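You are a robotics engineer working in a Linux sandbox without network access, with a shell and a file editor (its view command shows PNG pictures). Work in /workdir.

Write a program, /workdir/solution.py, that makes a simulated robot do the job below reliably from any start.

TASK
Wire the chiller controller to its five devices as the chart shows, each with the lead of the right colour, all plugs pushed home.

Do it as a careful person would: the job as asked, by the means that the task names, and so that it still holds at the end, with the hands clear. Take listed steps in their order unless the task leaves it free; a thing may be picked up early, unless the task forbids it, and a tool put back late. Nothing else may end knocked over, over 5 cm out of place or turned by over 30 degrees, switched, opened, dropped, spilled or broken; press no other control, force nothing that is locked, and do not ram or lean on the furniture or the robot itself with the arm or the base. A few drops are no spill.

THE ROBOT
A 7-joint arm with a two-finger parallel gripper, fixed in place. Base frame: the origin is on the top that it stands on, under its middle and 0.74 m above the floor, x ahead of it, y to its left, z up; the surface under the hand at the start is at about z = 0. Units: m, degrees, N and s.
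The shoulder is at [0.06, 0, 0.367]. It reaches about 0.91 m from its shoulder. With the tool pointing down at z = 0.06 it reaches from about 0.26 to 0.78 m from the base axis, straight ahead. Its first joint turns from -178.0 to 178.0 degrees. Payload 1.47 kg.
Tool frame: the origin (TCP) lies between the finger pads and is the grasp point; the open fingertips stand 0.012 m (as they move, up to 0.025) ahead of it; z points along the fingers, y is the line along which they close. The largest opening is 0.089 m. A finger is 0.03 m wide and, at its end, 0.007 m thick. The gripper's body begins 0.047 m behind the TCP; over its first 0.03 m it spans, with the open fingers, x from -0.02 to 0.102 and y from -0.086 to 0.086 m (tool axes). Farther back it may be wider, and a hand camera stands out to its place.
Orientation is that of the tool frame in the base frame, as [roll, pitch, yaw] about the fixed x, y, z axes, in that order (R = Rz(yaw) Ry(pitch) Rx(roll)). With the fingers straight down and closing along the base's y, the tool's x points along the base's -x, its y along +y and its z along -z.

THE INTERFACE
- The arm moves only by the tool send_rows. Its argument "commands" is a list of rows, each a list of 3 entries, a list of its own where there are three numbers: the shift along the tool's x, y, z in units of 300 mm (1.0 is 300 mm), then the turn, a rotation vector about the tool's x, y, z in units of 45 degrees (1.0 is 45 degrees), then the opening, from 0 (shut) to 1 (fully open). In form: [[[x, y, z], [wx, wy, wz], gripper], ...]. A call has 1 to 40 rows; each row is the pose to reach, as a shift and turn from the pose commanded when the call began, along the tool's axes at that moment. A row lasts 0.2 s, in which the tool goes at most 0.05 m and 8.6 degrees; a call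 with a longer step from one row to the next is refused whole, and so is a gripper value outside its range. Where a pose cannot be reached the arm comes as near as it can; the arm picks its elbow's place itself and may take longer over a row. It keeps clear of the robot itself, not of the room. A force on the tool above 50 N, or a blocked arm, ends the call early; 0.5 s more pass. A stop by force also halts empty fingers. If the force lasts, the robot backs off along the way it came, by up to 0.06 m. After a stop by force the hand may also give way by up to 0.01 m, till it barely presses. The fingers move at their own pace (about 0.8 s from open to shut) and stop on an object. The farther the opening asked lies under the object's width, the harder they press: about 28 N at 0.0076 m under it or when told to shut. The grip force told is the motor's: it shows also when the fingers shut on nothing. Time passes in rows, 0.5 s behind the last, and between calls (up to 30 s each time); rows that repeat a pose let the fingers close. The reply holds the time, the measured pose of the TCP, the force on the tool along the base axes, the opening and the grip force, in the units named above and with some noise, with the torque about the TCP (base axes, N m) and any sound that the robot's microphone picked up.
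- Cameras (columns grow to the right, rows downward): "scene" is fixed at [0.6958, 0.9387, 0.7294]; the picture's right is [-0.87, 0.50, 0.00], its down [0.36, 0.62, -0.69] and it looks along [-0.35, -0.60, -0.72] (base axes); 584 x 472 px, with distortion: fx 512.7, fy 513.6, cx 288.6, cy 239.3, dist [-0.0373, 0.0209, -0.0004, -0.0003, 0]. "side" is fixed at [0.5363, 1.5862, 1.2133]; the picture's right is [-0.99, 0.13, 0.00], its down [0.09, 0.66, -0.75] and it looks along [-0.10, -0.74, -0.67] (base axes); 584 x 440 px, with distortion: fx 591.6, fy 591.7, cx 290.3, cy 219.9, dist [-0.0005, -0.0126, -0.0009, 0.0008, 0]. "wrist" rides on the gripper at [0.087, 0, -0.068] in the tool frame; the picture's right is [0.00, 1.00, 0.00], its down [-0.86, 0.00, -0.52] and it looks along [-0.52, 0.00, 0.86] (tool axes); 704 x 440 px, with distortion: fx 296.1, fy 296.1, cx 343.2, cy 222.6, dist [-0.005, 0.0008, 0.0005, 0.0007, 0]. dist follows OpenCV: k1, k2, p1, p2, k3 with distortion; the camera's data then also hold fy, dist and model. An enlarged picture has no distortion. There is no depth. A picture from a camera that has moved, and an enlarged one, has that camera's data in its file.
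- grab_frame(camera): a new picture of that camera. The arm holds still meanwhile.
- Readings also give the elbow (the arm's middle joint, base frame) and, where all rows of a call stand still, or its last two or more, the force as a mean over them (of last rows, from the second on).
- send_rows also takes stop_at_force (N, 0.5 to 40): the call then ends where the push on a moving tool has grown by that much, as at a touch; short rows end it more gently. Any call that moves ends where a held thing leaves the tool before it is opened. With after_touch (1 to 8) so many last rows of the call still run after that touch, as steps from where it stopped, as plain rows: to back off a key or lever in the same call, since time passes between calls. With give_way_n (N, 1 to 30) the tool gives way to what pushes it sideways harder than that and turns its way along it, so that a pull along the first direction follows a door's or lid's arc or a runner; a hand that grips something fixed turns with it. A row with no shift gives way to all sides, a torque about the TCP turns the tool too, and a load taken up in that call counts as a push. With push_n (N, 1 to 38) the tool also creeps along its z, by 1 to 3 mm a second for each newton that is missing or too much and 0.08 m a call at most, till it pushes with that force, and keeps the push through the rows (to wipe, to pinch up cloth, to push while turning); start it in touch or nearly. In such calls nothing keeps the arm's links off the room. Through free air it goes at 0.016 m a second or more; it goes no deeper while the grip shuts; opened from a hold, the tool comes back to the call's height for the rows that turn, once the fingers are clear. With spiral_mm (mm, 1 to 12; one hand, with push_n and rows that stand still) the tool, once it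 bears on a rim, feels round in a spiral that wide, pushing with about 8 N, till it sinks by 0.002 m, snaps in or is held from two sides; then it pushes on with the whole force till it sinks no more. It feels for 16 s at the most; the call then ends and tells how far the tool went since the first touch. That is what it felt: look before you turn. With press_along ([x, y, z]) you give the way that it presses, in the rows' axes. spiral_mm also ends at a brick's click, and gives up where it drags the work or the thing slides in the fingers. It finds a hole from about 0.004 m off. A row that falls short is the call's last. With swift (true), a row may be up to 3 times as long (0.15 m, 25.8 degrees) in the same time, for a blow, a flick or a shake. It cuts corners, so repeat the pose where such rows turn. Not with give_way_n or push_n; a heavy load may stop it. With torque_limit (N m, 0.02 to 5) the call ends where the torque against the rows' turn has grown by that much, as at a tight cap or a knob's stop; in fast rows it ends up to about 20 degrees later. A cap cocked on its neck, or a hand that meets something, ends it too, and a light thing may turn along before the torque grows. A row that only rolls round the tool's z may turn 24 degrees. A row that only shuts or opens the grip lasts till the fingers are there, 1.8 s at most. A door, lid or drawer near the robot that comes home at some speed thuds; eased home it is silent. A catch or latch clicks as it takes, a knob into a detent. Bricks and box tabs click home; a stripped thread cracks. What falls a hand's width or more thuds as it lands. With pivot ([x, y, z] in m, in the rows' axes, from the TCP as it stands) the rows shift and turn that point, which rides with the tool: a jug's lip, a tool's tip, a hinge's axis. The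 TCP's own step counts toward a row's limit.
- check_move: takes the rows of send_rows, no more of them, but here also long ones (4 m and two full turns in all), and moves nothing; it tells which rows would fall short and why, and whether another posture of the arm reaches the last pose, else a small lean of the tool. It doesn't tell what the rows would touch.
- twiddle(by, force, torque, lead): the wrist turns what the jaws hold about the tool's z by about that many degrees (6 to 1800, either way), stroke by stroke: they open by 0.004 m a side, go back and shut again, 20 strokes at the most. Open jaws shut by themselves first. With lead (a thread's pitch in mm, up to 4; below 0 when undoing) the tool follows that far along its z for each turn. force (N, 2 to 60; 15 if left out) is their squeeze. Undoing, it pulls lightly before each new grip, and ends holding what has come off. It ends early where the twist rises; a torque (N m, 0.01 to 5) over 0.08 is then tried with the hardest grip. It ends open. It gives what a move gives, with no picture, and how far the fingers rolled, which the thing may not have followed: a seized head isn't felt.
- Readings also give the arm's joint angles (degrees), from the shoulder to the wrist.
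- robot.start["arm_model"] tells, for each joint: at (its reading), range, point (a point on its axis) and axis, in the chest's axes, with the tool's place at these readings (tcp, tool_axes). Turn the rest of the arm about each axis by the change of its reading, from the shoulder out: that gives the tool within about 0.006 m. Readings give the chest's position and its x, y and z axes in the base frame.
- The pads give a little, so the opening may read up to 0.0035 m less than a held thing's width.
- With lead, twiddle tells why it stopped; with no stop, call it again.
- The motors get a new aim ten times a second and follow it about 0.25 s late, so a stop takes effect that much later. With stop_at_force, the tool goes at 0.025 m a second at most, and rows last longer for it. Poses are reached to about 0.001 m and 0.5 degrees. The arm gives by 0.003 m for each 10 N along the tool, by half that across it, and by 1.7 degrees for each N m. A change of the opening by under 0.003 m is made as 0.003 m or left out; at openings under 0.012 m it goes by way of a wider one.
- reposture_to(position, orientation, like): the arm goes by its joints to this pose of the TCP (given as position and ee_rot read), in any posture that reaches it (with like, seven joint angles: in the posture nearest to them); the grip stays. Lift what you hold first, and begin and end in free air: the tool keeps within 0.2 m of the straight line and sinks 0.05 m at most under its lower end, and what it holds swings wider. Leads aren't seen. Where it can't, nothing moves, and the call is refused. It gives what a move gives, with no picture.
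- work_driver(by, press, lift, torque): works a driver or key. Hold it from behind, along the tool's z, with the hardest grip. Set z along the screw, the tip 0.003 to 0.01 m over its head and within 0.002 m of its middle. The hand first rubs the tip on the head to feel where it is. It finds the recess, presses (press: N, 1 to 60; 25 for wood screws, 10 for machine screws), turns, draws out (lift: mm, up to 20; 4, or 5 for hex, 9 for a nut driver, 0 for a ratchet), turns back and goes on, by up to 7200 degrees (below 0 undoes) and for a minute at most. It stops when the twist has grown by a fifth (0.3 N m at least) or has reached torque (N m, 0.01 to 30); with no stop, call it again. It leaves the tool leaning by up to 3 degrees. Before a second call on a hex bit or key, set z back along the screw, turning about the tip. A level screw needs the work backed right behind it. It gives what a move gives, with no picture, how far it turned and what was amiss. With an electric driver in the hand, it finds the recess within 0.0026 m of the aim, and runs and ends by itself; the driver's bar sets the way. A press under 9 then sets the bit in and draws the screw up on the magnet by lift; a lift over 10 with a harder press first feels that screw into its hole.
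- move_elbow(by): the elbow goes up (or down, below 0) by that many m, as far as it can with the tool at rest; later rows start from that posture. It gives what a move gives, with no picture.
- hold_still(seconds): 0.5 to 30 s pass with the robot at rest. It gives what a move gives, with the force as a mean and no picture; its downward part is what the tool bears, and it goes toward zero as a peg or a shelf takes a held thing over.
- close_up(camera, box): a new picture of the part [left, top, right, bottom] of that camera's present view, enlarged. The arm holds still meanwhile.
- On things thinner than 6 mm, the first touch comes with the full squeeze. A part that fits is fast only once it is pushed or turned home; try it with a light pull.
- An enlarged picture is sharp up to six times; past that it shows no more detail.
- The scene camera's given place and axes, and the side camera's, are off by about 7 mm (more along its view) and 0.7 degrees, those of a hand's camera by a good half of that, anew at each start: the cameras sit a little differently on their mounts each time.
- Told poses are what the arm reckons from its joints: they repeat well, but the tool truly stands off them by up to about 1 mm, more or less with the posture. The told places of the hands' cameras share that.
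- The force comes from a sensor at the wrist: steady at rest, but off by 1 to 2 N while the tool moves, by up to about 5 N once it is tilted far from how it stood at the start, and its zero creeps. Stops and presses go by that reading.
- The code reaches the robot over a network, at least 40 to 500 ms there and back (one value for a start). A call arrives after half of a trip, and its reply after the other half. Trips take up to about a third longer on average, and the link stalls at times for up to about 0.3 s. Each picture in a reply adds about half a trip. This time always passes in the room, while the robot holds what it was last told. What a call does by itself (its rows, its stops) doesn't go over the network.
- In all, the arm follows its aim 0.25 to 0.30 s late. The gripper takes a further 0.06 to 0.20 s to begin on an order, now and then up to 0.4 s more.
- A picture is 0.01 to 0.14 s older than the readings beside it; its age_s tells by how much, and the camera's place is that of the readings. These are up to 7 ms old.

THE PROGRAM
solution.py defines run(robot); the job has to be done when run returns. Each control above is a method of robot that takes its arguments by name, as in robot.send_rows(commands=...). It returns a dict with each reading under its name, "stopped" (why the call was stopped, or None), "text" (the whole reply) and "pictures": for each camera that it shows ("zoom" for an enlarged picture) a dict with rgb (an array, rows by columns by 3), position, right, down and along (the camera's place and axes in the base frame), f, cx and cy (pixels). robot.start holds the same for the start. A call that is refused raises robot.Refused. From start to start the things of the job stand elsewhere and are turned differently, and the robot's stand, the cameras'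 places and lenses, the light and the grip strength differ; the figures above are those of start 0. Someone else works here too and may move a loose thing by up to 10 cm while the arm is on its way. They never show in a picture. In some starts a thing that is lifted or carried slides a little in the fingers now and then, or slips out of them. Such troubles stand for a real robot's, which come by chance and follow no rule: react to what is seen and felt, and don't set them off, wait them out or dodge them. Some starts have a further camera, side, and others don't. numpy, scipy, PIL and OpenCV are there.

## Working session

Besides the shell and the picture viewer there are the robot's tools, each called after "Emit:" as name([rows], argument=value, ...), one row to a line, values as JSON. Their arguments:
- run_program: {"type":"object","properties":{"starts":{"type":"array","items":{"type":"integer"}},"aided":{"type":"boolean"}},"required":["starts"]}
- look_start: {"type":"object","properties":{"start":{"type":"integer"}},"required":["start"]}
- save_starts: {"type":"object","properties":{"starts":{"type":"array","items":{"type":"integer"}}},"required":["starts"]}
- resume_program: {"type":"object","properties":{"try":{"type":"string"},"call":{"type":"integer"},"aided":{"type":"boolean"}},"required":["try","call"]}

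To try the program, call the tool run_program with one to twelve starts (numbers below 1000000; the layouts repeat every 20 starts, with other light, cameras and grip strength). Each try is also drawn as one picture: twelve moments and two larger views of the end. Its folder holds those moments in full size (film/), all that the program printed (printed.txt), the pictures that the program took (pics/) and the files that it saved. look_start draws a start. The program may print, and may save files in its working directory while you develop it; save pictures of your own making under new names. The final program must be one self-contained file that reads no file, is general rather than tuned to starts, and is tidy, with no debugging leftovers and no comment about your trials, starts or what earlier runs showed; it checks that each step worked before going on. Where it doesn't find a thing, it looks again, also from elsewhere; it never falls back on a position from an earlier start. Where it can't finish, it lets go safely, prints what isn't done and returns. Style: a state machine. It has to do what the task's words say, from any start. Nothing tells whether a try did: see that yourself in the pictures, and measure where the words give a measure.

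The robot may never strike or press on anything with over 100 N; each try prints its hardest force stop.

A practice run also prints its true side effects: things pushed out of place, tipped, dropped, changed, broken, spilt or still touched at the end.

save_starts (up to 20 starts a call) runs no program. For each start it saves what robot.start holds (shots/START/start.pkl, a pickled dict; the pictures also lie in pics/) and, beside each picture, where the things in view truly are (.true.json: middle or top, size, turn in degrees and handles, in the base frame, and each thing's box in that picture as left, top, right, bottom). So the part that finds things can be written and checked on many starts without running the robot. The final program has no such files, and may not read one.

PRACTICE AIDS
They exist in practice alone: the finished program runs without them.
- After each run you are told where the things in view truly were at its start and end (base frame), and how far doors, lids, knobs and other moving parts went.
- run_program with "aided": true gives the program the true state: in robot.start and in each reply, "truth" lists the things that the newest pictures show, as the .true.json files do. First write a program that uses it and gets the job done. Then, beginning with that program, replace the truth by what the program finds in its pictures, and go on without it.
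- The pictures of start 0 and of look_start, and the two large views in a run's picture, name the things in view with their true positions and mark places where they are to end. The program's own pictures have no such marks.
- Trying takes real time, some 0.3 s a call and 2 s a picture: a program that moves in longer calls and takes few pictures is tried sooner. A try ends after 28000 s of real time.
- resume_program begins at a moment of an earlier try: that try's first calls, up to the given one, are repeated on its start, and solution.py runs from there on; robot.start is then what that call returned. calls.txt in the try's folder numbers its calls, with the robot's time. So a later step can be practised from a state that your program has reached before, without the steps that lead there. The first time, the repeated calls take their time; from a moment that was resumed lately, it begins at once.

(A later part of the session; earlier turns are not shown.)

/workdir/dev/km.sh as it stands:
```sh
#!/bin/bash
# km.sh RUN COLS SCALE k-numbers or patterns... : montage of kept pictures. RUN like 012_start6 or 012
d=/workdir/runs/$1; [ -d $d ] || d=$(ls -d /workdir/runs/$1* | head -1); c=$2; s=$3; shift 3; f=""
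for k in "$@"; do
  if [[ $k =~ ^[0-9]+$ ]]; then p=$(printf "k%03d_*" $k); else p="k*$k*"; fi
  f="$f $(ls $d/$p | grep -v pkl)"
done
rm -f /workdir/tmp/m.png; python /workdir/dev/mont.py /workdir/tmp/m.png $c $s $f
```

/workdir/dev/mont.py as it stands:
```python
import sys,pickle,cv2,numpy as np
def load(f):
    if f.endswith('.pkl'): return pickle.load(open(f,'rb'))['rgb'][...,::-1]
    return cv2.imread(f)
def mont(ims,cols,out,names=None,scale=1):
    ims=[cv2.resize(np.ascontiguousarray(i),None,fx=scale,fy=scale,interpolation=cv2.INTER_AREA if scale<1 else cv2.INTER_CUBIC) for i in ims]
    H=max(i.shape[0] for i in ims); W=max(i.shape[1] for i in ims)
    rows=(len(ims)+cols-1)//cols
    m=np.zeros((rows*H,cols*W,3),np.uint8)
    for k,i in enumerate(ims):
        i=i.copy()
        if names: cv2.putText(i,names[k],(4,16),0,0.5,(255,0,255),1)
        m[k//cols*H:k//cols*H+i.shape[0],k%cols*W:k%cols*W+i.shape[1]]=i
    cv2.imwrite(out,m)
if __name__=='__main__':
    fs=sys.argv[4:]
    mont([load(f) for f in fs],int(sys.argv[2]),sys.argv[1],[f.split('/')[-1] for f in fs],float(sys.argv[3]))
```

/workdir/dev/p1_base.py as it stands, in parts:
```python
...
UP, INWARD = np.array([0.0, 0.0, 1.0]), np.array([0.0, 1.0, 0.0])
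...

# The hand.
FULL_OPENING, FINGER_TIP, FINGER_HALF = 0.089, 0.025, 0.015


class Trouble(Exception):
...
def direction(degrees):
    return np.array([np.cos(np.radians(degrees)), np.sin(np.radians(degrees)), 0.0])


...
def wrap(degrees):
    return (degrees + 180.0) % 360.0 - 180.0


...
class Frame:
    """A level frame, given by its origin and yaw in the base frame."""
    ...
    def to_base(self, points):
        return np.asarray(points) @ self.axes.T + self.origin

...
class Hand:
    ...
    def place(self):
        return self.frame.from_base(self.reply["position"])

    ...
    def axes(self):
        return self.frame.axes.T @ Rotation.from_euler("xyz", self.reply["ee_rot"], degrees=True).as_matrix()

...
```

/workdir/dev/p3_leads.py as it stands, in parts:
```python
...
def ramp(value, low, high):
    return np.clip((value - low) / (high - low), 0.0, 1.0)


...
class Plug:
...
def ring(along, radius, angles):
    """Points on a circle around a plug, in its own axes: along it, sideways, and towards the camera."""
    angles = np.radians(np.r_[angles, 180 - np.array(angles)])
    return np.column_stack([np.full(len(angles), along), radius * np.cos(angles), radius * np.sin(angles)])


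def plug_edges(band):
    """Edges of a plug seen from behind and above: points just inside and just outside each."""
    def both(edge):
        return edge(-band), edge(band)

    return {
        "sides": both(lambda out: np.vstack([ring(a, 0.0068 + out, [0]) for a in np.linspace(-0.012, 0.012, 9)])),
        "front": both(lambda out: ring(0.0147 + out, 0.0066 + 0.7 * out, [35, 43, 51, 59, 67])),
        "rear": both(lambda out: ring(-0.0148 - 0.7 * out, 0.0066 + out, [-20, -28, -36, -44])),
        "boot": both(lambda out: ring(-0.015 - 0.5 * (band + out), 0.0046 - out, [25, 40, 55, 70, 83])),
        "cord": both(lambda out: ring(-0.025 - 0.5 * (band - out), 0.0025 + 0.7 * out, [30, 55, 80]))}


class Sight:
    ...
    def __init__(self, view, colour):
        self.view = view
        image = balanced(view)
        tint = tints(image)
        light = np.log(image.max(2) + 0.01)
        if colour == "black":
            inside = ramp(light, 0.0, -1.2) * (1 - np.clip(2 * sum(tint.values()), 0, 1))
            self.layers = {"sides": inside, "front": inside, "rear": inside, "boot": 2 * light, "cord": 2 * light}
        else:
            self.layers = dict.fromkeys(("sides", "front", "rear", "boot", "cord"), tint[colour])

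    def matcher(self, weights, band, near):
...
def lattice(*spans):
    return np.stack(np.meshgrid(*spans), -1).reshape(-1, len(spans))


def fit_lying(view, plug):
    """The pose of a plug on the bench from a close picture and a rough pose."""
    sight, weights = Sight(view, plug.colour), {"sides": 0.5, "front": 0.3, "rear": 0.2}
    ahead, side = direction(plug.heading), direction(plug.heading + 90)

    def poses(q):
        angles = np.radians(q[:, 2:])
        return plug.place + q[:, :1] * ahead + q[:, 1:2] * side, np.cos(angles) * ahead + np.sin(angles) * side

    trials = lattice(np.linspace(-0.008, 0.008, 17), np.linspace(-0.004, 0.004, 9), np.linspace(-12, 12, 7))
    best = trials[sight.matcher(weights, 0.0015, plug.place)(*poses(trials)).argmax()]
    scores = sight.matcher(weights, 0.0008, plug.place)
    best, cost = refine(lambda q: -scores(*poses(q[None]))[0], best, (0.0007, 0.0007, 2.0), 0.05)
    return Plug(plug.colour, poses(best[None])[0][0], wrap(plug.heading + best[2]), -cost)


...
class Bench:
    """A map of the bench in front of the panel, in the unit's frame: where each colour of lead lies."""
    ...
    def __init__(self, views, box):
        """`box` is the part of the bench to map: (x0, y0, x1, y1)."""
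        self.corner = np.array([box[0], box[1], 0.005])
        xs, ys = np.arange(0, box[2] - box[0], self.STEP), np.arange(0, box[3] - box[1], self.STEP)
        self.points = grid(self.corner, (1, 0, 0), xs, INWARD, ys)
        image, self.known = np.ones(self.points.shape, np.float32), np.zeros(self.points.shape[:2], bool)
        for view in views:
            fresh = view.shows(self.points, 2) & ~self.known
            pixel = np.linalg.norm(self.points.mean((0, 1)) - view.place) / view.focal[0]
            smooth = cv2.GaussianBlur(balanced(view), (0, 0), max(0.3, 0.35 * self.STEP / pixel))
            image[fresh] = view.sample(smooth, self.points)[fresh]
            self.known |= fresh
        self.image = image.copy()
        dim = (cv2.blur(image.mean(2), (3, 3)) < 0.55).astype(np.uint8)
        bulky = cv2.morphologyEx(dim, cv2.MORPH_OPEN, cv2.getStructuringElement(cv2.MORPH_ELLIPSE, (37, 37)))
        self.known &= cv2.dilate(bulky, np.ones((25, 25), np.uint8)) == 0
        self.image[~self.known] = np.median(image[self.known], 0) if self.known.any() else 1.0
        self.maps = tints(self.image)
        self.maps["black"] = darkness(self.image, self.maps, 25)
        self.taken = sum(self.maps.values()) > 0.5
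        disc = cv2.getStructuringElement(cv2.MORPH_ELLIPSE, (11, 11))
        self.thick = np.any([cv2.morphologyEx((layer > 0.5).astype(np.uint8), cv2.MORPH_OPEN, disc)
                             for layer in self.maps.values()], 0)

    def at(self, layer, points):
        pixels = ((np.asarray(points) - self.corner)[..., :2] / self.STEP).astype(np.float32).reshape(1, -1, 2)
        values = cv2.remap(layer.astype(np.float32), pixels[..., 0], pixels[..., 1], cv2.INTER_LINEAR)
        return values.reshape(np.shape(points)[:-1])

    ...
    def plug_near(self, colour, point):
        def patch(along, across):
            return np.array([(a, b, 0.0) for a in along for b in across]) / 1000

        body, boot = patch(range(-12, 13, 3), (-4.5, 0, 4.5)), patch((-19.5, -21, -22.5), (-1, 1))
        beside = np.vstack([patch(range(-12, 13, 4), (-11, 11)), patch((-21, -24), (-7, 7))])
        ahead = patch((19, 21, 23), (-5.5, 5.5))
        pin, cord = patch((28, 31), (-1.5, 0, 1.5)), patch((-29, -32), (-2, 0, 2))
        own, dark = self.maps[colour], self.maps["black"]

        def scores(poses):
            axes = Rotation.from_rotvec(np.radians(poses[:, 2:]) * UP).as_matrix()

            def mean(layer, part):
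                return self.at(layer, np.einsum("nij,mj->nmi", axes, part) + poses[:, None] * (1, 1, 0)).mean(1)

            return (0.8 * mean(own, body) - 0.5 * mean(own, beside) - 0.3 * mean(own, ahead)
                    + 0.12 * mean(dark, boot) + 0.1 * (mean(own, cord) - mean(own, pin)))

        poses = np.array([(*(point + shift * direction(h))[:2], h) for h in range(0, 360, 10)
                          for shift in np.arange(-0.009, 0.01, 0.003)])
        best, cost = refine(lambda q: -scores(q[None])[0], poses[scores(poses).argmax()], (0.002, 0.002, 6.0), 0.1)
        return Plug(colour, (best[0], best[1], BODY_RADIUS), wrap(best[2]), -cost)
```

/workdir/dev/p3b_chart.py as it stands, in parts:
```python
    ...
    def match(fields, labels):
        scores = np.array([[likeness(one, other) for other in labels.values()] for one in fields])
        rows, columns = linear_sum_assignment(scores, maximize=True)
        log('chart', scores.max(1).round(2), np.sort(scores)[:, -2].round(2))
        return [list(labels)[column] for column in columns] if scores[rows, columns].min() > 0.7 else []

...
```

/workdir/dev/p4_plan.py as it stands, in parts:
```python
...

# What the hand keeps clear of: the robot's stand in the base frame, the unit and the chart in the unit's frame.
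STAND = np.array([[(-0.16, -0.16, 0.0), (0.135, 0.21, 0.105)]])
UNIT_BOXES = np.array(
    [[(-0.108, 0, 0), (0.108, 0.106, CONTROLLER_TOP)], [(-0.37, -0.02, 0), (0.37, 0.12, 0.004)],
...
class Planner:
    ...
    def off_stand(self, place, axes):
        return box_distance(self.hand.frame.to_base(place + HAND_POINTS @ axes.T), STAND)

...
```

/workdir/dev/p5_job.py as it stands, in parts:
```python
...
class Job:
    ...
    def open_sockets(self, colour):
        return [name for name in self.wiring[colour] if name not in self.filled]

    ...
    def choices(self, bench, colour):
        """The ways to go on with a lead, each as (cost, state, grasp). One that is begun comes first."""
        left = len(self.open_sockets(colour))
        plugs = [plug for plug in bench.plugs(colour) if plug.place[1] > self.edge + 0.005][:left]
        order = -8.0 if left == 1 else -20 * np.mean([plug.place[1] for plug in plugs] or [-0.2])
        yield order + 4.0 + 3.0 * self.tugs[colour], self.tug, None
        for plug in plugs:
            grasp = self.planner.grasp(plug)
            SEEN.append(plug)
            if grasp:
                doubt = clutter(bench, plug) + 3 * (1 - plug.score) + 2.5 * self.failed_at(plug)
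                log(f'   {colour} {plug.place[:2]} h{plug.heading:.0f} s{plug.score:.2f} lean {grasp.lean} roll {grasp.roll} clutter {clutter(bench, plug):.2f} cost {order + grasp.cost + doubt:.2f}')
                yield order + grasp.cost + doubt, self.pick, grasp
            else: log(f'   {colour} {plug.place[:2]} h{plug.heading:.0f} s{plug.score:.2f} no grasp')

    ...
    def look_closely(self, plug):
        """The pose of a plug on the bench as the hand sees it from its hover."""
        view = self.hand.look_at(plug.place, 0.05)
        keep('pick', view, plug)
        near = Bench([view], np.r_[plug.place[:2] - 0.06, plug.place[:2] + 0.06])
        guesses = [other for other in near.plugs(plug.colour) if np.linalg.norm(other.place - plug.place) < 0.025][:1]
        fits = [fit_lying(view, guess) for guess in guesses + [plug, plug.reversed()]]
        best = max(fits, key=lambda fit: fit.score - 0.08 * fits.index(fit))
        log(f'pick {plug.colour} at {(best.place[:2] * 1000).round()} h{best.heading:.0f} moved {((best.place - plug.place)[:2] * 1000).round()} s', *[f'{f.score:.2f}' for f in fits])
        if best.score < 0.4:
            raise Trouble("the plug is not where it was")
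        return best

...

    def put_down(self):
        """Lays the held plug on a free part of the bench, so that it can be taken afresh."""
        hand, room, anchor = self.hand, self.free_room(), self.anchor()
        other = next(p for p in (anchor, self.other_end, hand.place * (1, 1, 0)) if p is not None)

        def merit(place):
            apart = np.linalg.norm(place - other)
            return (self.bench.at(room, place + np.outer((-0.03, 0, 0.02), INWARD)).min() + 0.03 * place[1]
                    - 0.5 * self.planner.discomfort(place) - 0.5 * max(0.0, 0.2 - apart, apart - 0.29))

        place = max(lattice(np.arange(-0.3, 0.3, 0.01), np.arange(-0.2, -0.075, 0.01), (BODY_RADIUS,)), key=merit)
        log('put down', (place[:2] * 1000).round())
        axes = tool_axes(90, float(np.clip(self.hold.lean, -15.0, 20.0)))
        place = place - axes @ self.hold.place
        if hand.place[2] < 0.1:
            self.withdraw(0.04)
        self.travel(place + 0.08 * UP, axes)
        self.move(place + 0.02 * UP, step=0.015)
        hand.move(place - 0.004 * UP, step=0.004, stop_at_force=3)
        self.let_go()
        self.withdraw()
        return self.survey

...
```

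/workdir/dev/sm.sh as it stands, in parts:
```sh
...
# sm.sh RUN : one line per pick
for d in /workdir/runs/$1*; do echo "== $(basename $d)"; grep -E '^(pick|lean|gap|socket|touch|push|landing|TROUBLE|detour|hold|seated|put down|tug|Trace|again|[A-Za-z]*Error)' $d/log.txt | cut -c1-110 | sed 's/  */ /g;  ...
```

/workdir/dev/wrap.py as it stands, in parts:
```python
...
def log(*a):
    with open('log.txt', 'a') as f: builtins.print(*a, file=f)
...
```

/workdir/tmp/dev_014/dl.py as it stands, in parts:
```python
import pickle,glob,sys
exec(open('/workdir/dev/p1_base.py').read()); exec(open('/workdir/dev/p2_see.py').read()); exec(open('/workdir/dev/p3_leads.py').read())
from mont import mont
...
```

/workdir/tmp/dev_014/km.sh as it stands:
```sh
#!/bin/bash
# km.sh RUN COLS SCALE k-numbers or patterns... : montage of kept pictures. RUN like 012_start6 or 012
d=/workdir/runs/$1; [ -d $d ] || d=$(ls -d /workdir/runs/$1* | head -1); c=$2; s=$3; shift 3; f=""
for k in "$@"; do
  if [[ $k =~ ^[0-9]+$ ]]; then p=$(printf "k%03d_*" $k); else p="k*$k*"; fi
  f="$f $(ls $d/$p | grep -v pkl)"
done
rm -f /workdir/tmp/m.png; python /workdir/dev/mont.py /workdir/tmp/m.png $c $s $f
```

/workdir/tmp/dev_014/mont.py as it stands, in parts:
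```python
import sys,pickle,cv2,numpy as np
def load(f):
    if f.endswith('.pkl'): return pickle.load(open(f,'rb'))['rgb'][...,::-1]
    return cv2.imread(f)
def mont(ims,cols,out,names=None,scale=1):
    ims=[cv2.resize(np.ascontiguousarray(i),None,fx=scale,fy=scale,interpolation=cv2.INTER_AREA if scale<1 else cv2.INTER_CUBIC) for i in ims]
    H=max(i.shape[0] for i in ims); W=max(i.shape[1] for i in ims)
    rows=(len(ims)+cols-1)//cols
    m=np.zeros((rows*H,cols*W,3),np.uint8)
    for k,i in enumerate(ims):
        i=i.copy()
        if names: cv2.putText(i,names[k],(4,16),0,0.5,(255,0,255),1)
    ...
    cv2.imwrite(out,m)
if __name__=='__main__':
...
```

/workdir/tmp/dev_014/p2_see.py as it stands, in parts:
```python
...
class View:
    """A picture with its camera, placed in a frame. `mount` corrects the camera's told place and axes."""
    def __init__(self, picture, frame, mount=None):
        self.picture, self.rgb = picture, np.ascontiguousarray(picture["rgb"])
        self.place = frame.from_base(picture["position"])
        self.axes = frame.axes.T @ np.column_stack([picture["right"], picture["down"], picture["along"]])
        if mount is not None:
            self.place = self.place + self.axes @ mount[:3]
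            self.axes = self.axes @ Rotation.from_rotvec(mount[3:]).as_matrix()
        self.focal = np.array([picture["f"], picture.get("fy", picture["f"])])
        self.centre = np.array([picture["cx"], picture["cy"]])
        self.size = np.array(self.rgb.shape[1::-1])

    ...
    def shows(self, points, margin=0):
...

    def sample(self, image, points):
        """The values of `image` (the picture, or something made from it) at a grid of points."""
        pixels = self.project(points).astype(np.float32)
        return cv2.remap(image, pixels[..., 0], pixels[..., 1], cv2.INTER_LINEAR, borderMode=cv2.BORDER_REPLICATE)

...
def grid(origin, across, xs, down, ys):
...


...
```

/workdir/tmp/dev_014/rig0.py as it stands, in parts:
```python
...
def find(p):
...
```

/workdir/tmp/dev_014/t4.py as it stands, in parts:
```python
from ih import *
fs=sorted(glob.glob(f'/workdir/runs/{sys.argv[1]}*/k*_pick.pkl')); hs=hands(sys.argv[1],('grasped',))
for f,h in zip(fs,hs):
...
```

Emit:
run_program(starts=[21,26,27,32])

```text
start 21: the program ran to its end; ended at 731 s after 342 calls; force stops 0; side effects: none; picture: runs/018_start21/film.png
truly, at the start (base frame, m): red lead middle [0.344, 0.204, 0.005]; red plug middle [0.53, 0.319, 0.007], turned -59.0 degrees; red plug middle [0.17, 0.071, 0.007], turned 133.0 degrees; blue lead middle [0.319, 0.21, 0.007]; blue plug middle [0.435, 0.398, 0.007], turned -32.0 degrees; blue plug middle [0.212, 0.019, 0.007], turned 155.0 degrees; black lead middle [0.498, 0.271, 0.003]; black plug middle [0.659, 0.421, 0.007], turned -48.0 degrees; black plug middle [0.334, 0.124, 0.007], turned 132.0 degrees; green lead middle [0.406, 0.337, 0.003]; green plug middle [0.553, 0.501, 0.007], turned -42.0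 degrees; green plug middle [0.259, 0.174, 0.007], turned 138.0 degrees; yellow lead middle [0.439, 0.285, 0.005]; yellow plug middle [0.604, 0.424, 0.007], turned 139.0 degrees; yellow plug middle [0.239, 0.219, 0.008], turned -100.0 degrees; wiring chart middle [0.675, -0.019, 0.133], turned -138.0 degrees
truly, at the end (base frame, m): red lead middle [0.563, 0.408, 0.019]; red plug middle [0.714, 0.411, 0.04], turned -69.0 degrees; red plug middle [0.562, 0.259, 0.04], turned -139.0 degrees; blue lead middle [0.486, 0.34, 0.021]; blue plug middle [0.627, 0.324, 0.04], turned -135.0 degrees; blue plug middle [0.505, 0.202, 0.04], turned -136.0 degrees; black lead middle [0.39, 0.236, 0.017]; black plug middle [0.394, 0.09, 0.04], turned -127.0 degrees; black plug middle [0.533, 0.23, 0.04], turned -138.0 degrees; green lead middle [0.322, 0.174, 0.02]; green plug middle [0.34, 0.037, 0.04], turned 55.0 degrees; green plug middle [0.449, 0.145, 0.04], turned -126.0 degrees; yellow lead middle [0.311, 0.139, 0.024]; yellow plug middle [0.477, 0.174, 0.04], turned 50.0 degrees; yellow plug middle [0.281, -0.023, 0.04], turned -131.0 degrees; wiring chart middle [0.675, -0.019, 0.133], turned -138.0 degrees
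All five leads are wired and pushed home.

start 26: the program ran to its end; ended at 667 s after 347 calls; force stops 0; side effects: none; picture: runs/018_start26/film.png
truly, at the start (base frame, m): red lead middle [0.356, -0.517, 0.003]; red plug middle [0.201, -0.361, 0.007], turned 45.0 degrees; red plug middle [0.511, -0.673, 0.007], turned 45.0 degrees; blue lead middle [0.26, -0.598, 0.003]; blue plug middle [0.085, -0.465, 0.007], turned -128.0 degrees; blue plug middle [0.435, -0.731, 0.007], turned 53.0 degrees; black lead middle [0.287, -0.379, 0.003]; black plug middle [0.125, -0.23, 0.007], turned 47.0 degrees; black plug middle [0.447, -0.53, 0.007], turned -133.0 degrees; green lead middle [0.168, -0.434, 0.004]; green plug middle [0.024, -0.269, 0.007], turned 41.0 degrees; green plug middle [0.314, -0.598, 0.007], turned -129.0 degrees; yellow lead middle [0.223, -0.486, 0.003]; yellow plug middle [0.09, -0.311, 0.007], turned -139.0 degrees; yellow plug middle [0.36, -0.657, 0.007], turned 46.0 degrees; wiring chart middle [0.528, -0.167, 0.133], turned -47.0 degrees
truly, at the end (base frame, m): red lead middle [0.158, -0.356, 0.019]; red plug middle [0.307, -0.357, 0.04], turned -2.0 degrees; red plug middle [0.155, -0.205, 0.04], turned -42.0 degrees; blue lead middle [0.227, -0.432, 0.02]; blue plug middle [0.364, -0.414, 0.04], turned -19.0 degrees; blue plug middle [0.242, -0.292, 0.04], turned 130.0 degrees; black lead middle [0.331, -0.531, 0.018]; black plug middle [0.475, -0.526, 0.04], turned -42.0 degrees; black plug middle [0.335, -0.386, 0.04], turned 145.0 degrees; green lead middle [0.39, -0.599, 0.019]; green plug middle [0.528, -0.579, 0.04], turned -37.0 degrees; green plug middle [0.42, -0.471, 0.04], turned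 135.0 degrees; yellow lead middle [0.431, -0.607, 0.021]; yellow plug middle [0.392, -0.442, 0.04], turned 138.0 degrees; yellow plug middle [0.588, -0.639, 0.04], turned 134.0 degrees
All five leads are wired and pushed home.

start 27: the program ran to its end; ended at 609 s after 357 calls; force stops 0; side effects: none; picture: runs/018_start27/film.png
truly, at the start (base frame, m): red lead middle [0.318, 0.279, 0.003]; red plug middle [0.466, 0.441, 0.007], turned 124.0 degrees; red plug middle [0.172, 0.114, 0.007], turned 136.0 degrees; blue lead middle [0.274, 0.451, 0.003]; blue plug middle [0.445, 0.588, 0.007], turned 128.0 degrees; blue plug middle [0.102, 0.314, 0.007], turned -51.0 degrees; black lead middle [0.481, 0.353, 0.003]; black plug middle [0.637, 0.508, 0.007], turned -45.0 degrees; black plug middle [0.323, 0.2, 0.007], turned 135.0 degrees; green lead middle [0.412, 0.419, 0.003]; green plug middle [0.582, 0.559, 0.007], turned -51.0 degrees; green plug middle [0.241, 0.282, 0.007], turned 129.0 degrees; yellow lead middle [0.386, 0.324, 0.003]; yellow plug middle [0.536, 0.485, 0.007], turned 137.0 degrees; yellow plug middle [0.235, 0.165, 0.007], turned -45.0 degrees
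truly, at the end (base frame, m): red lead middle [0.493, 0.479, 0.019]; red plug middle [0.643, 0.481, 0.04], turned 42.0 degrees; red plug middle [0.491, 0.329, 0.04], turned -138.0 degrees; blue lead middle [0.417, 0.409, 0.018]; blue plug middle [0.435, 0.273, 0.04], turned 44.0 degrees; blue plug middle [0.556, 0.394, 0.04], turned 48.0 degrees; black lead middle [0.32, 0.308, 0.019]; black plug middle [0.323, 0.161, 0.04], turned -139.0 degrees; black plug middle [0.463, 0.301, 0.04], turned -124.0 degrees; green lead middle [0.244, 0.24, 0.02]; green plug middle [0.378, 0.217, 0.041], turned -150.0 degrees; green plug middle [0.27, 0.108, 0.04], turned 50.0 degrees; yellow lead middle [0.242, 0.208, 0.018]; yellow plug middle [0.406, 0.244, 0.04], turned 31.0 degrees; yellow plug middle [0.21, 0.048, 0.04], turned 46.0 degrees
pick: the plug is not where it was
All five leads are wired and pushed home.

start 32: the program ran to its end; ended at 709 s after 369 calls; force stops 0; side effects: none; picture: runs/018_start32/film.png
truly, at the start (base frame, m): red lead middle [0.363, 0.387, 0.003]; red plug middle [0.518, 0.542, 0.007], turned -45.0 degrees; red plug middle [0.207, 0.231, 0.007], turned -45.0 degrees; blue lead middle [0.304, 0.527, 0.003]; blue plug middle [0.474, 0.667, 0.007], turned 129.0 degrees; blue plug middle [0.134, 0.388, 0.007], turned -50.0 degrees; black lead middle [0.449, 0.431, 0.003]; black plug middle [0.603, 0.588, 0.007], turned -45.0 degrees; black plug middle [0.294, 0.276, 0.007], turned 135.0 degrees; green lead middle [0.281, 0.419, 0.003]; green plug middle [0.427, 0.583, 0.007], turned -42.0 degrees; green plug middle [0.133, 0.257, 0.007], turned 138.0 degrees; yellow lead middle [0.371, 0.463, 0.003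]; yellow plug middle [0.519, 0.626, 0.007], turned 138.0 degrees; yellow plug middle [0.224, 0.3, 0.007], turned -42.0 degrees; wiring chart middle [0.611, 0.112, 0.133], turned -139.0 degrees
truly, at the end (base frame, m): red lead middle [0.495, 0.551, 0.019]; red plug middle [0.491, 0.4, 0.04], turned -137.0 degrees; red plug middle [0.643, 0.552, 0.04], turned -135.0 degrees; blue lead middle [0.419, 0.484, 0.02]; blue plug middle [0.434, 0.344, 0.04], turned 50.0 degrees; blue plug middle [0.556, 0.465, 0.04], turned 54.0 degrees; black lead middle [0.317, 0.377, 0.018]; black plug middle [0.323, 0.232, 0.04], turned 45.0 degrees; black plug middle [0.463, 0.372, 0.04], turned 49.0 degrees; green lead middle [0.247, 0.313, 0.02]; green plug middle [0.27, 0.179, 0.04], turned 48.0 degrees; green plug middle [0.378, 0.287, 0.04], turned -134.0 degrees; yellow lead middle [0.242, 0.283, 0.023]; yellow plug middle [0.209, 0.119, 0.04], turned 48.0 degrees; yellow plug middle [0.406, 0.315, 0.04], turned 48.0 degrees
All five leads are wired and pushed home.
```

```bash
cd /workdir; cat > dev/an.py <<'E'
#!/usr/bin/env python
"""an.py RUN : anomalies per run"""
import sys,glob,re,numpy as np
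num=lambda s:[float(x) for x in re.findall(r'-?\d+\.?\d*',s)]
for d in sorted(glob.glob(f'/workdir/runs/{sys.argv[1]}*')):
    out=[]; land=None; col=''; k=''; snaps=[]; miny=0; ch=[]; seat=[]; state=''; fmax=0; match=[]
    for l in open(d+'/log.txt'):
        l=re.sub(' +',' ',l.rstrip()); 
        if l.startswith('saved'): k=l[6:10]
        elif l.startswith('STATE'): state=l[6:]
        elif l.startswith('match'): match.append(round(num(l)[0],2))
        elif l.startswith('chart'): ch.append(min(num(l)[:5]))
        elif l.startswith('pick'):
            col=l.split()[1]; v=num(l); miny=min(miny,v[1])
            if np.hypot(v[3],v[4])>8 or max(v[5:])<(.5 if col=='black' else .65): out.append(f'{k} {l}')
            if land is not None and np.hypot(v[0]-land[0],v[1]-land[1])>50: out.append(f'{k} {col} landed {v[:2]} for {land}')
            land=None
        elif l.startswith('landing'): land=num(l)
        elif l.startswith('lean') and (num(l)[2]<0 or abs(num(l)[0])>10): out.append(f'{k} {col} {l}')
        elif l.startswith('gap') and num(l)[0]>6: out.append(f'{k} {col} {l}')
        elif l.startswith('hold'):
            v=num(l)
            if abs(v[3]-v[0])>2.5 or abs(v[4]-v[1])>4 or abs(v[5]-v[2])>6 or v[6]<.55: out.append(f'{k} {col} {l}')
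        elif l.startswith('socket') and ('None' in l or np.abs(num(l[l.index('['):])).max()>1.5): out.append(f'{k} {l}')
        elif l.startswith('touch'):
            if 'SNAP' in l: snaps.append(12)
            elif num(l)[1]<-23: out.append(f'{k} {col} {l}')
        elif l.startswith('push') and 'SNAP' in l: snaps.append(int(num(l)[0]))
        elif l.startswith('seated'):
            v=num(l)[-2:]; seat.append(v[0])
            if v[0]<-16 or v[1]<.3: out.append(f'{k} {l}')
        elif re.match(r'TROUBLE|tug|put down|again|Trace|\w*Error',l): out.append(f'{k} {col} {l[:130]}')
        elif l.startswith(' #'):
            if re.search('thud|REFUSED|out of reach|left the|slid|blocked',l) or ('stopped' in l and state in ('lay_out','line_up','insert')): out.append(f'{k} {state} '+l[:6]+l[l.find("['") if "['" in l else 6:][:100])
            m=re.search(r' F\[([^]]*)\]',l)
            if m and state in ('lay_out','line_up','survey','pick','put_down','tug','inspect'): fmax=max(fmax,np.linalg.norm(num(m.group(1))))
    print(f'== {d.split("/")[-1]} match {match} chart {ch} miny {miny:.0f} snap<={max(snaps or [0])} n{len(snaps)} seat {min(seat or [0])} F {fmax:.1f}')
    for o in out: print('   ',o)
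E
python dev/an.py 018
```

```text
== 018_start21 match [0.86, 0.72] chart [0.96, 0.92] miny -305 snap<=22 n10 seat -14.9 F 1.6
    k027 yellow landed [200.0, -269.0] for [141.0, -250.0]
== 018_start26 match [0.83, 0.78] chart [0.94, 0.89] miny -267 snap<=27 n10 seat -15.5 F 2.1
== 018_start27 match [0.84, 0.77] chart [0.94, 0.92] miny -277 snap<=22 n10 seat -14.9 F 1.7
    k042 pick black at [130. -42.] h-1 moved [ 7. -3.] s 0.20 0.42 0.20
    k047 pick black at [ 108. -264.] h27 moved [15. 5.] s 0.34 0.30 0.25
    k047 black landed [108.0, -264.0] for [70.0, -225.0]
    k047 black TROUBLE the plug is not where it was
    k049 pick black at [ 106. -265.] h25 moved [-1. -0.] s 0.48 0.48 0.25
== 018_start32 match [0.85, 0.71] chart [0.96, 0.91] miny -259 snap<=27 n10 seat -15.5 F 2.0
    k003 black hold -4.0 18.0 0 -> -5.2 19.3 -9.2 s0.68
    k003 black put down [ 40. -80.]
    k005 red landed [245.0, -97.0] for [213.0, -212.0]
    k035 pick  #225 send 13 {'stop_at_force': 3} t453.5 p[ 270.6 -166.2 26. ] F[ 0.2 -0.1 0.1] w24.5/0.1 J[ 74 21 -3 165
```

```bash
cd /workdir; dev/km.sh 018_start27 3 0.65 41 42 43 46 47 49; cp tmp/m.png tmp/m1.png; dev/km.sh 018_start32 3 0.65 1 2 3 4 5 6;  grep "#225" runs/018_start32/log.txt | cut -c1-400
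```

```text
  #225 send 13 {'stop_at_force': 3} t453.5 p[ 270.6 -166.2   26. ] F[ 0.2 -0.1  0.1] w24.5/0.1 J[ 74  21  -3 165  -8  -6  32] ["out of reach, approached as far as the arm can: row 12 (row 12: the arm would meet the robot's body; short by ", 'stopped in row 12: the force on the tool changed by as much as was asked; the commanded pose now lies on the r']
```

View /workdir/tmp/m1.png

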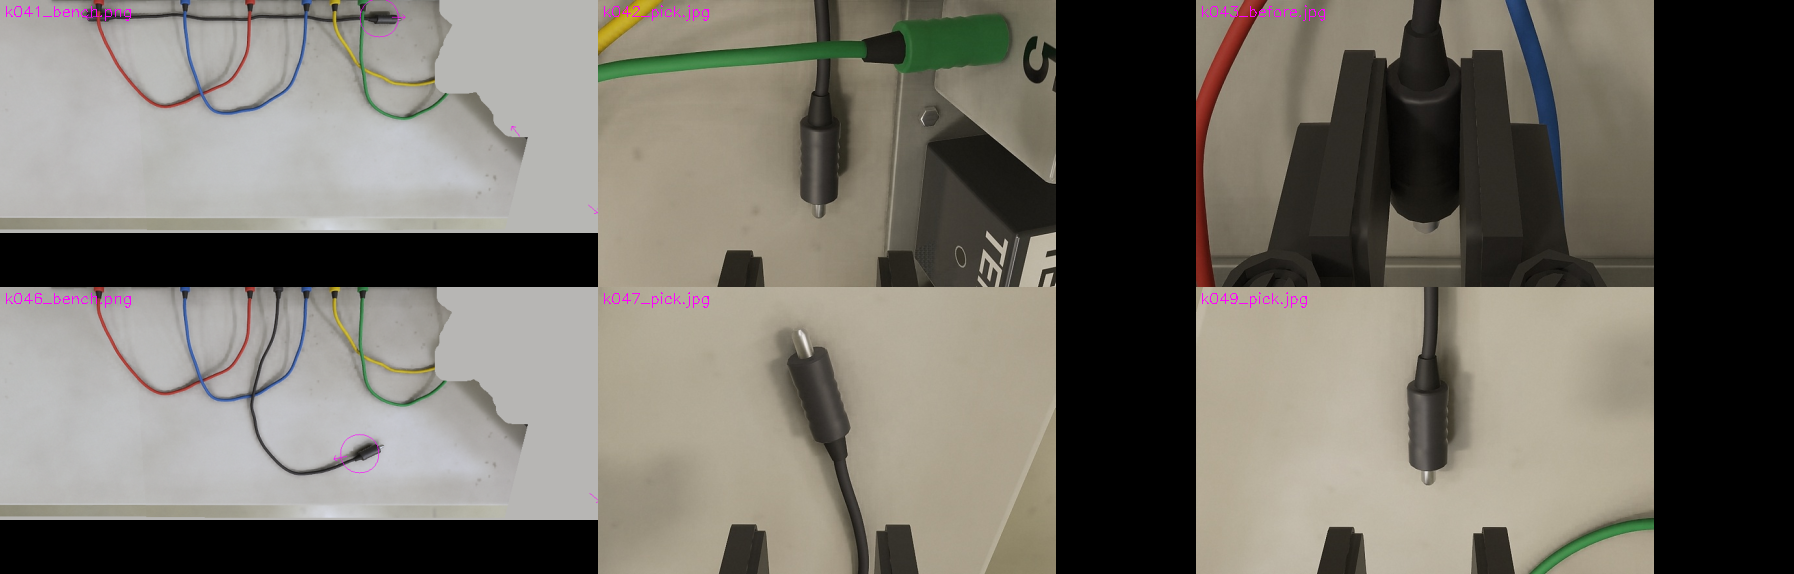

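View /workdir/tmp/m.png

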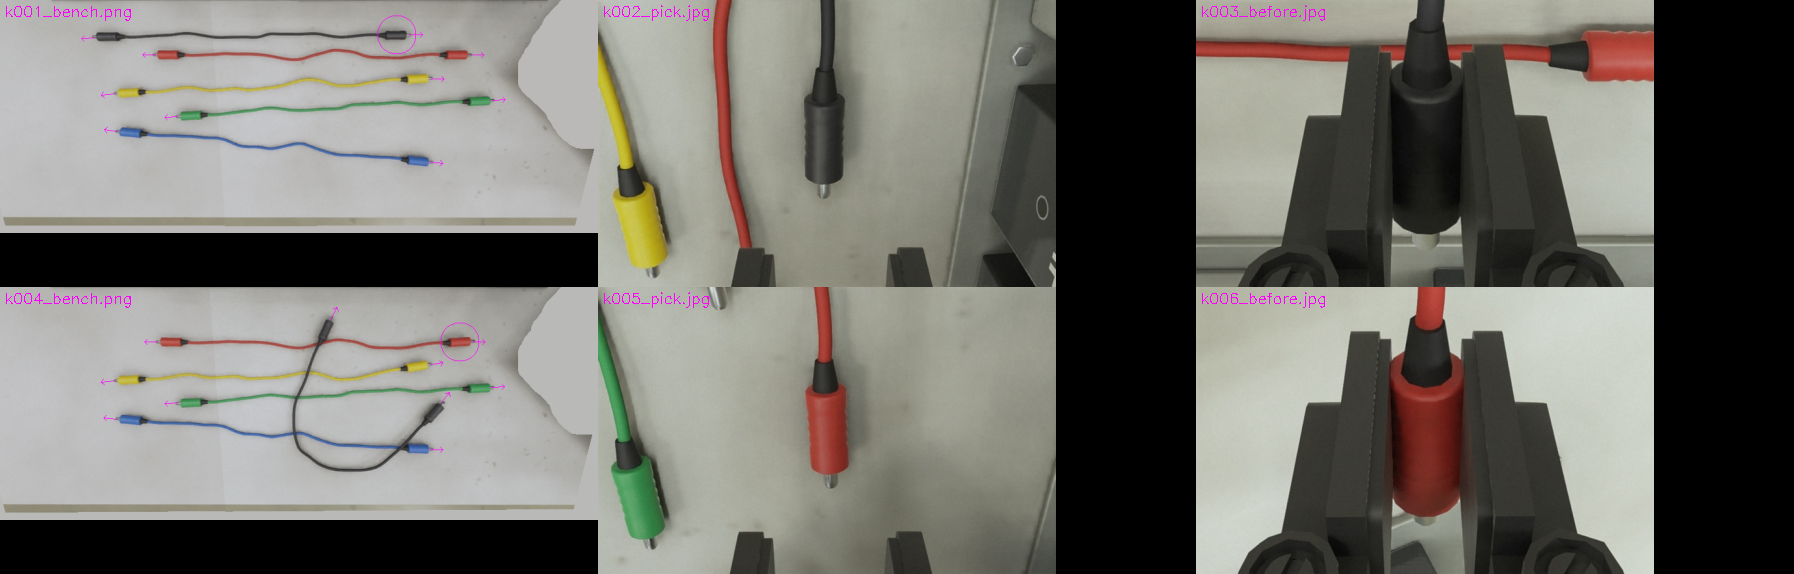

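```bash
cd /workdir; grep -E "^   black" runs/018_start27/log.txt | head; dev/km.sh 018_start27 1 1 1 11; ls runs/018_start27/pics | head -30 | tr '\n' ' '; cat runs/018_start27/pics/$(ls runs/018_start27/pics | grep json | sed -n 20p)
```

```text
   black [ 0.4327 -0.3181] h-39 s0.96 no grasp
   black [ 0.3553 -0.2411] h129 s0.95 no grasp
   black [-0.3101 -0.0379] h-178 s1.00 lean 20 roll -18 clutter 0.00 cost 5.01
   black [ 0.3511 -0.2362] h128 s0.96 no grasp
   black [-0.3096 -0.037 ] h180 s0.97 lean 20 roll -18 clutter 0.03 cost 5.92
   black [ 0.4336 -0.3188] h-39 s0.96 no grasp
   black [-0.3101 -0.0374] h-179 s1.00 lean 20 roll -18 clutter 0.03 cost 5.05
   black [ 0.3534 -0.2385] h129 s0.96 no grasp
   black [-0.3099 -0.0355] h179 s0.98 lean 20 roll -18 clutter 0.00 cost 5.86
   black [ 0.4337 -0.3188] h-38 s0.96 no grasp
000_scene.json 000_scene.png 000_side.json 000_side.png 000_wrist.json 000_wrist.png 003_scene.json 003_scene.png 005_wrist.json 005_wrist.png 008_zoom.json 008_zoom.png 010_zoom.json 010_zoom.png 012_zoom.json 012_zoom.png 015_zoom.json 015_zoom.png 017_zoom.json 017_zoom.png 019_zoom.json 019_zoom.png 022_zoom.json 022_zoom.png 024_zoom.json 024_zoom.png 027_wrist.json 027_wrist.png 028_zoom.json 028_zoom.png {"position": [0.3299, 0.3763, 0.4502], "right": [0.7071, 0.7071, -0.0024], "down": [0.6898, -0.6889, 0.2227], "along": [0.1558, -0.1592, -0.9749], "f": 505.9, "cx": 118.8, "cy": 383.7, "age_s": 0.037}
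```

View /workdir/tmp/m.png

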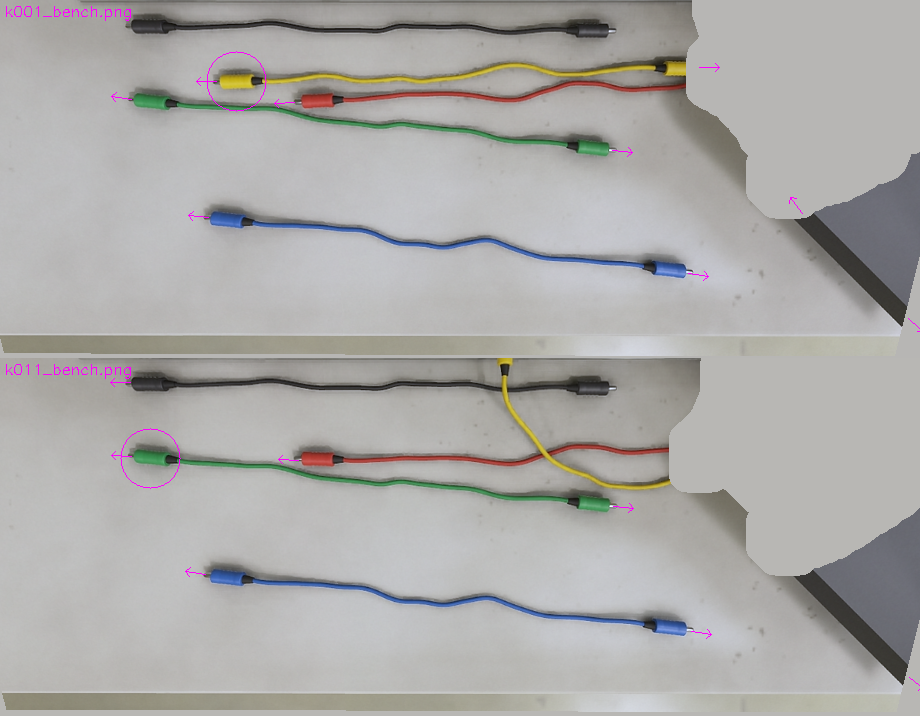

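```bash
cd /workdir; python - <<'E'
s=open('dev/p4_plan.py').read()
s=s.replace('''# What the hand keeps clear of: the robot's stand in the base frame, the unit and the chart in the unit's frame.
STAND = np.array([[(-0.16, -0.16, 0.0), (0.135, 0.21, 0.105)]])
''','''# Boxes round the parts of the unit and the chart, which the hand keeps clear of.
''').replace("HAND_POINTS @ axes.T), STAND)","HAND_POINTS @ axes.T), STAND[None])")
open('dev/p4_plan.py','w').write(s)
s=open('dev/p1_base.py').read()
s=s.replace('''# The hand.
''','''# The hand, and a box round the robot's stand in the base frame.
''').replace('''0.089, 0.025, 0.015
''','''0.089, 0.025, 0.015
STAND = np.array([(-0.16, -0.16, 0.0), (0.135, 0.21, 0.105)])
''')
open('dev/p1_base.py','w').write(s)
s=open('dev/p2_see.py').read()
s=s.replace('''        self.picture, self.rgb = picture, np.ascontiguousarray(picture["rgb"])''','''        self.picture, self.frame, self.rgb = picture, frame, np.ascontiguousarray(picture["rgb"])''')
s=s.replace('''    def sample(self''','''    def behind_stand(self, points):
        """Which points on the bench the plate of the robot's stand hides."""
        crossings = [self.frame.to_base(points + (self.place - points) * z / self.place[2]) for z in (0.055, 0.105)]
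        return np.any([np.all((p > STAND[0]) & (p < STAND[1]) | (UP > 0), -1) for p in crossings], 0)

    def sample(self''')
open('dev/p2_see.py','w').write(s)
s=open('dev/p3_leads.py').read()
s=s.replace("fresh = view.shows(self.points, 2) & ~self.known","fresh = view.shows(self.points, 2) & ~view.behind_stand(self.points) & ~self.known")
s=s.replace("(3, 3)) < 0.55)","(3, 3)) < 0.45)")
s=s.replace('''        "cord": both(lambda out: ring(-0.025 - 0.5 * (band - out), 0.0025 + 0.7 * out, [30, 55, 80]))}''','''        "cord": both(lambda out: ring(-0.025 - 0.5 * (band - out), 0.0025 + 0.7 * out, [30, 55, 80])),
        "tail": tuple(np.vstack([ring(end * a, 0.001, [0]) for a in (0.028, 0.03, 0.032)]) for end in (-1, 1))}''')
s=s.replace('''        if colour == "black":
            inside = ramp(light, 0.0, -1.2) * (1 - np.clip(2 * sum(tint.values()), 0, 1))
            self.layers = {"sides": inside, "front": inside, "rear": inside, "boot": 2 * light, "cord": 2 * light}
        else:
            self.layers = dict.fromkeys(("sides", "front", "rear", "boot", "cord"), tint[colour])
''','''        if colour == "black":
            inside = ramp(light, 0.0, -1.2) * (1 - np.clip(2 * sum(tint.values()), 0, 1))
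            self.layers = {**dict.fromkeys(plug_edges(0.0), inside), "boot": 2 * light, "cord": 2 * light}
        else:
            self.layers = dict.fromkeys(plug_edges(0.0), tint[colour])
''')
s=s.replace('{"sides": 0.5, "front": 0.3, "rear": 0.2}','{"sides": 0.45, "front": 0.27, "rear": 0.18, "tail": 0.1}')
s=s.replace("lattice(np.linspace(-0.008, 0.008, 17), np.linspace(-0.004, 0.004, 9), np.linspace(-12, 12, 7))","lattice(np.linspace(-0.016, 0.016, 33), np.linspace(-0.005, 0.005, 11), np.linspace(-16, 16, 9))")
s=s.replace('''        pin, cord = patch((28, 31), (-1.5, 0, 1.5)), patch((-29, -32), (-2, 0, 2))''','''        pin, cord = patch((27, 30, 33, 36), (-2, 0, 2)), patch((-27, -30, -33, -36), (-2, 0, 2))''')
s=s.replace("+ 0.12 * mean(dark, boot) + 0.1 * (mean(own, cord) - mean(own, pin)))","+ 0.12 * mean(dark, boot) + tail * (mean(own, cord) - mean(own, pin)))")
s=s.replace('''        own, dark = self.maps[colour], self.maps["black"]
''','''        own, dark, tail = self.maps[colour], self.maps["black"], 0.25 if colour == "black" else 0.1
''')
s=s.replace("for shift in np.arange(-0.009, 0.01, 0.003)","for shift in np.arange(-0.012, 0.013, 0.003)")
open('dev/p3_leads.py','w').write(s)
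s=open('dev/p5_job.py').read()
s=s.replace('''        left = len(self.open_sockets(colour))
        plugs = [plug for plug in bench.plugs(colour) if plug.place[1] > self.edge + 0.005][:left]
        order = -8.0 if left == 1 else -20 * np.mean([plug.place[1] for plug in plugs] or [-0.2])
''','''        plugs = [plug for plug in bench.plugs(colour) if plug.place[1] > self.edge + 0.005][:4]
        order = -8.0 if len(self.open_sockets(colour)) == 1 else -20 * np.median([p.place[1] for p in plugs] or [-0.2])
''')
s=s.replace('''each as (cost, state, grasp). One that is begun comes first.''','''as (cost, state, grasp). A begun one is first, then those near the panel.''')
s=s.replace('''        best = max(fits, key=lambda fit: fit.score - 0.08 * fits.index(fit))''','''        best = max(fits, key=lambda fit: fit.score)''').replace("if best.score < 0.4:","if best.score < 0.3:")
open('dev/p5_job.py','w').write(s)
E
cat > dev/t8.py <<'E'
exec(open('/workdir/dev/lay.py').read())
import glob,json,re
from mont import mont
def pics(d):
    l=[x for x in open(d+'/log.txt') if x.startswith('fit')][0]; v=[float(x) for x in re.findall(r'-?\d+\.?\d*(?:e-?\d+)?',l)]
    F=Frame(v[:3],v[3]); m=np.array(v[4:10])/1000
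    for f in sorted(glob.glob(d+'/pics/*_zoom.json')):
        p=json.load(open(f))
        if abs(p['f']-507)<25 and p['position'][2]>.43 and p['along'][2]<-.9:
            p['rgb']=cv2.imread(f[:-4]+'png')[...,::-1]; yield View(p,F,m)
if __name__=='__main__':
  crops=[];names=[]
  for d in sorted(glob.glob('/workdir/runs/01[478]_*')):
    vs=list(pics(d)); last=[]
    for k in range(0,len(vs)-1,2):
        b=Bench(vs[k:k+2],(-0.46,-0.37,0.46,-0.012))
        for p in b.plugs('black'):
            if any(np.linalg.norm(p.place-q.place)<.006 and abs(wrap(p.heading-q.heading))<30 for q in last): continue
            last.append(p)
            g=grid(p.place,direction(p.heading),np.arange(-.05,.05,.001),direction(p.heading-90),np.arange(-.025,.025,.001))
            crops.append(np.clip(np.dstack([b.at(b.image[...,c],g) for c in (2,1,0)])*190,0,255).astype(np.uint8)); names.append(f'{d[-2:]}.{k//2} {p.score:.2f}')
  mont(crops,8,'/workdir/tmp/m.png',names,1.5)
E
time python dev/t8.py
```

```text
real	0m35.620s
user	0m34.836s
sys	0m0.645s
```

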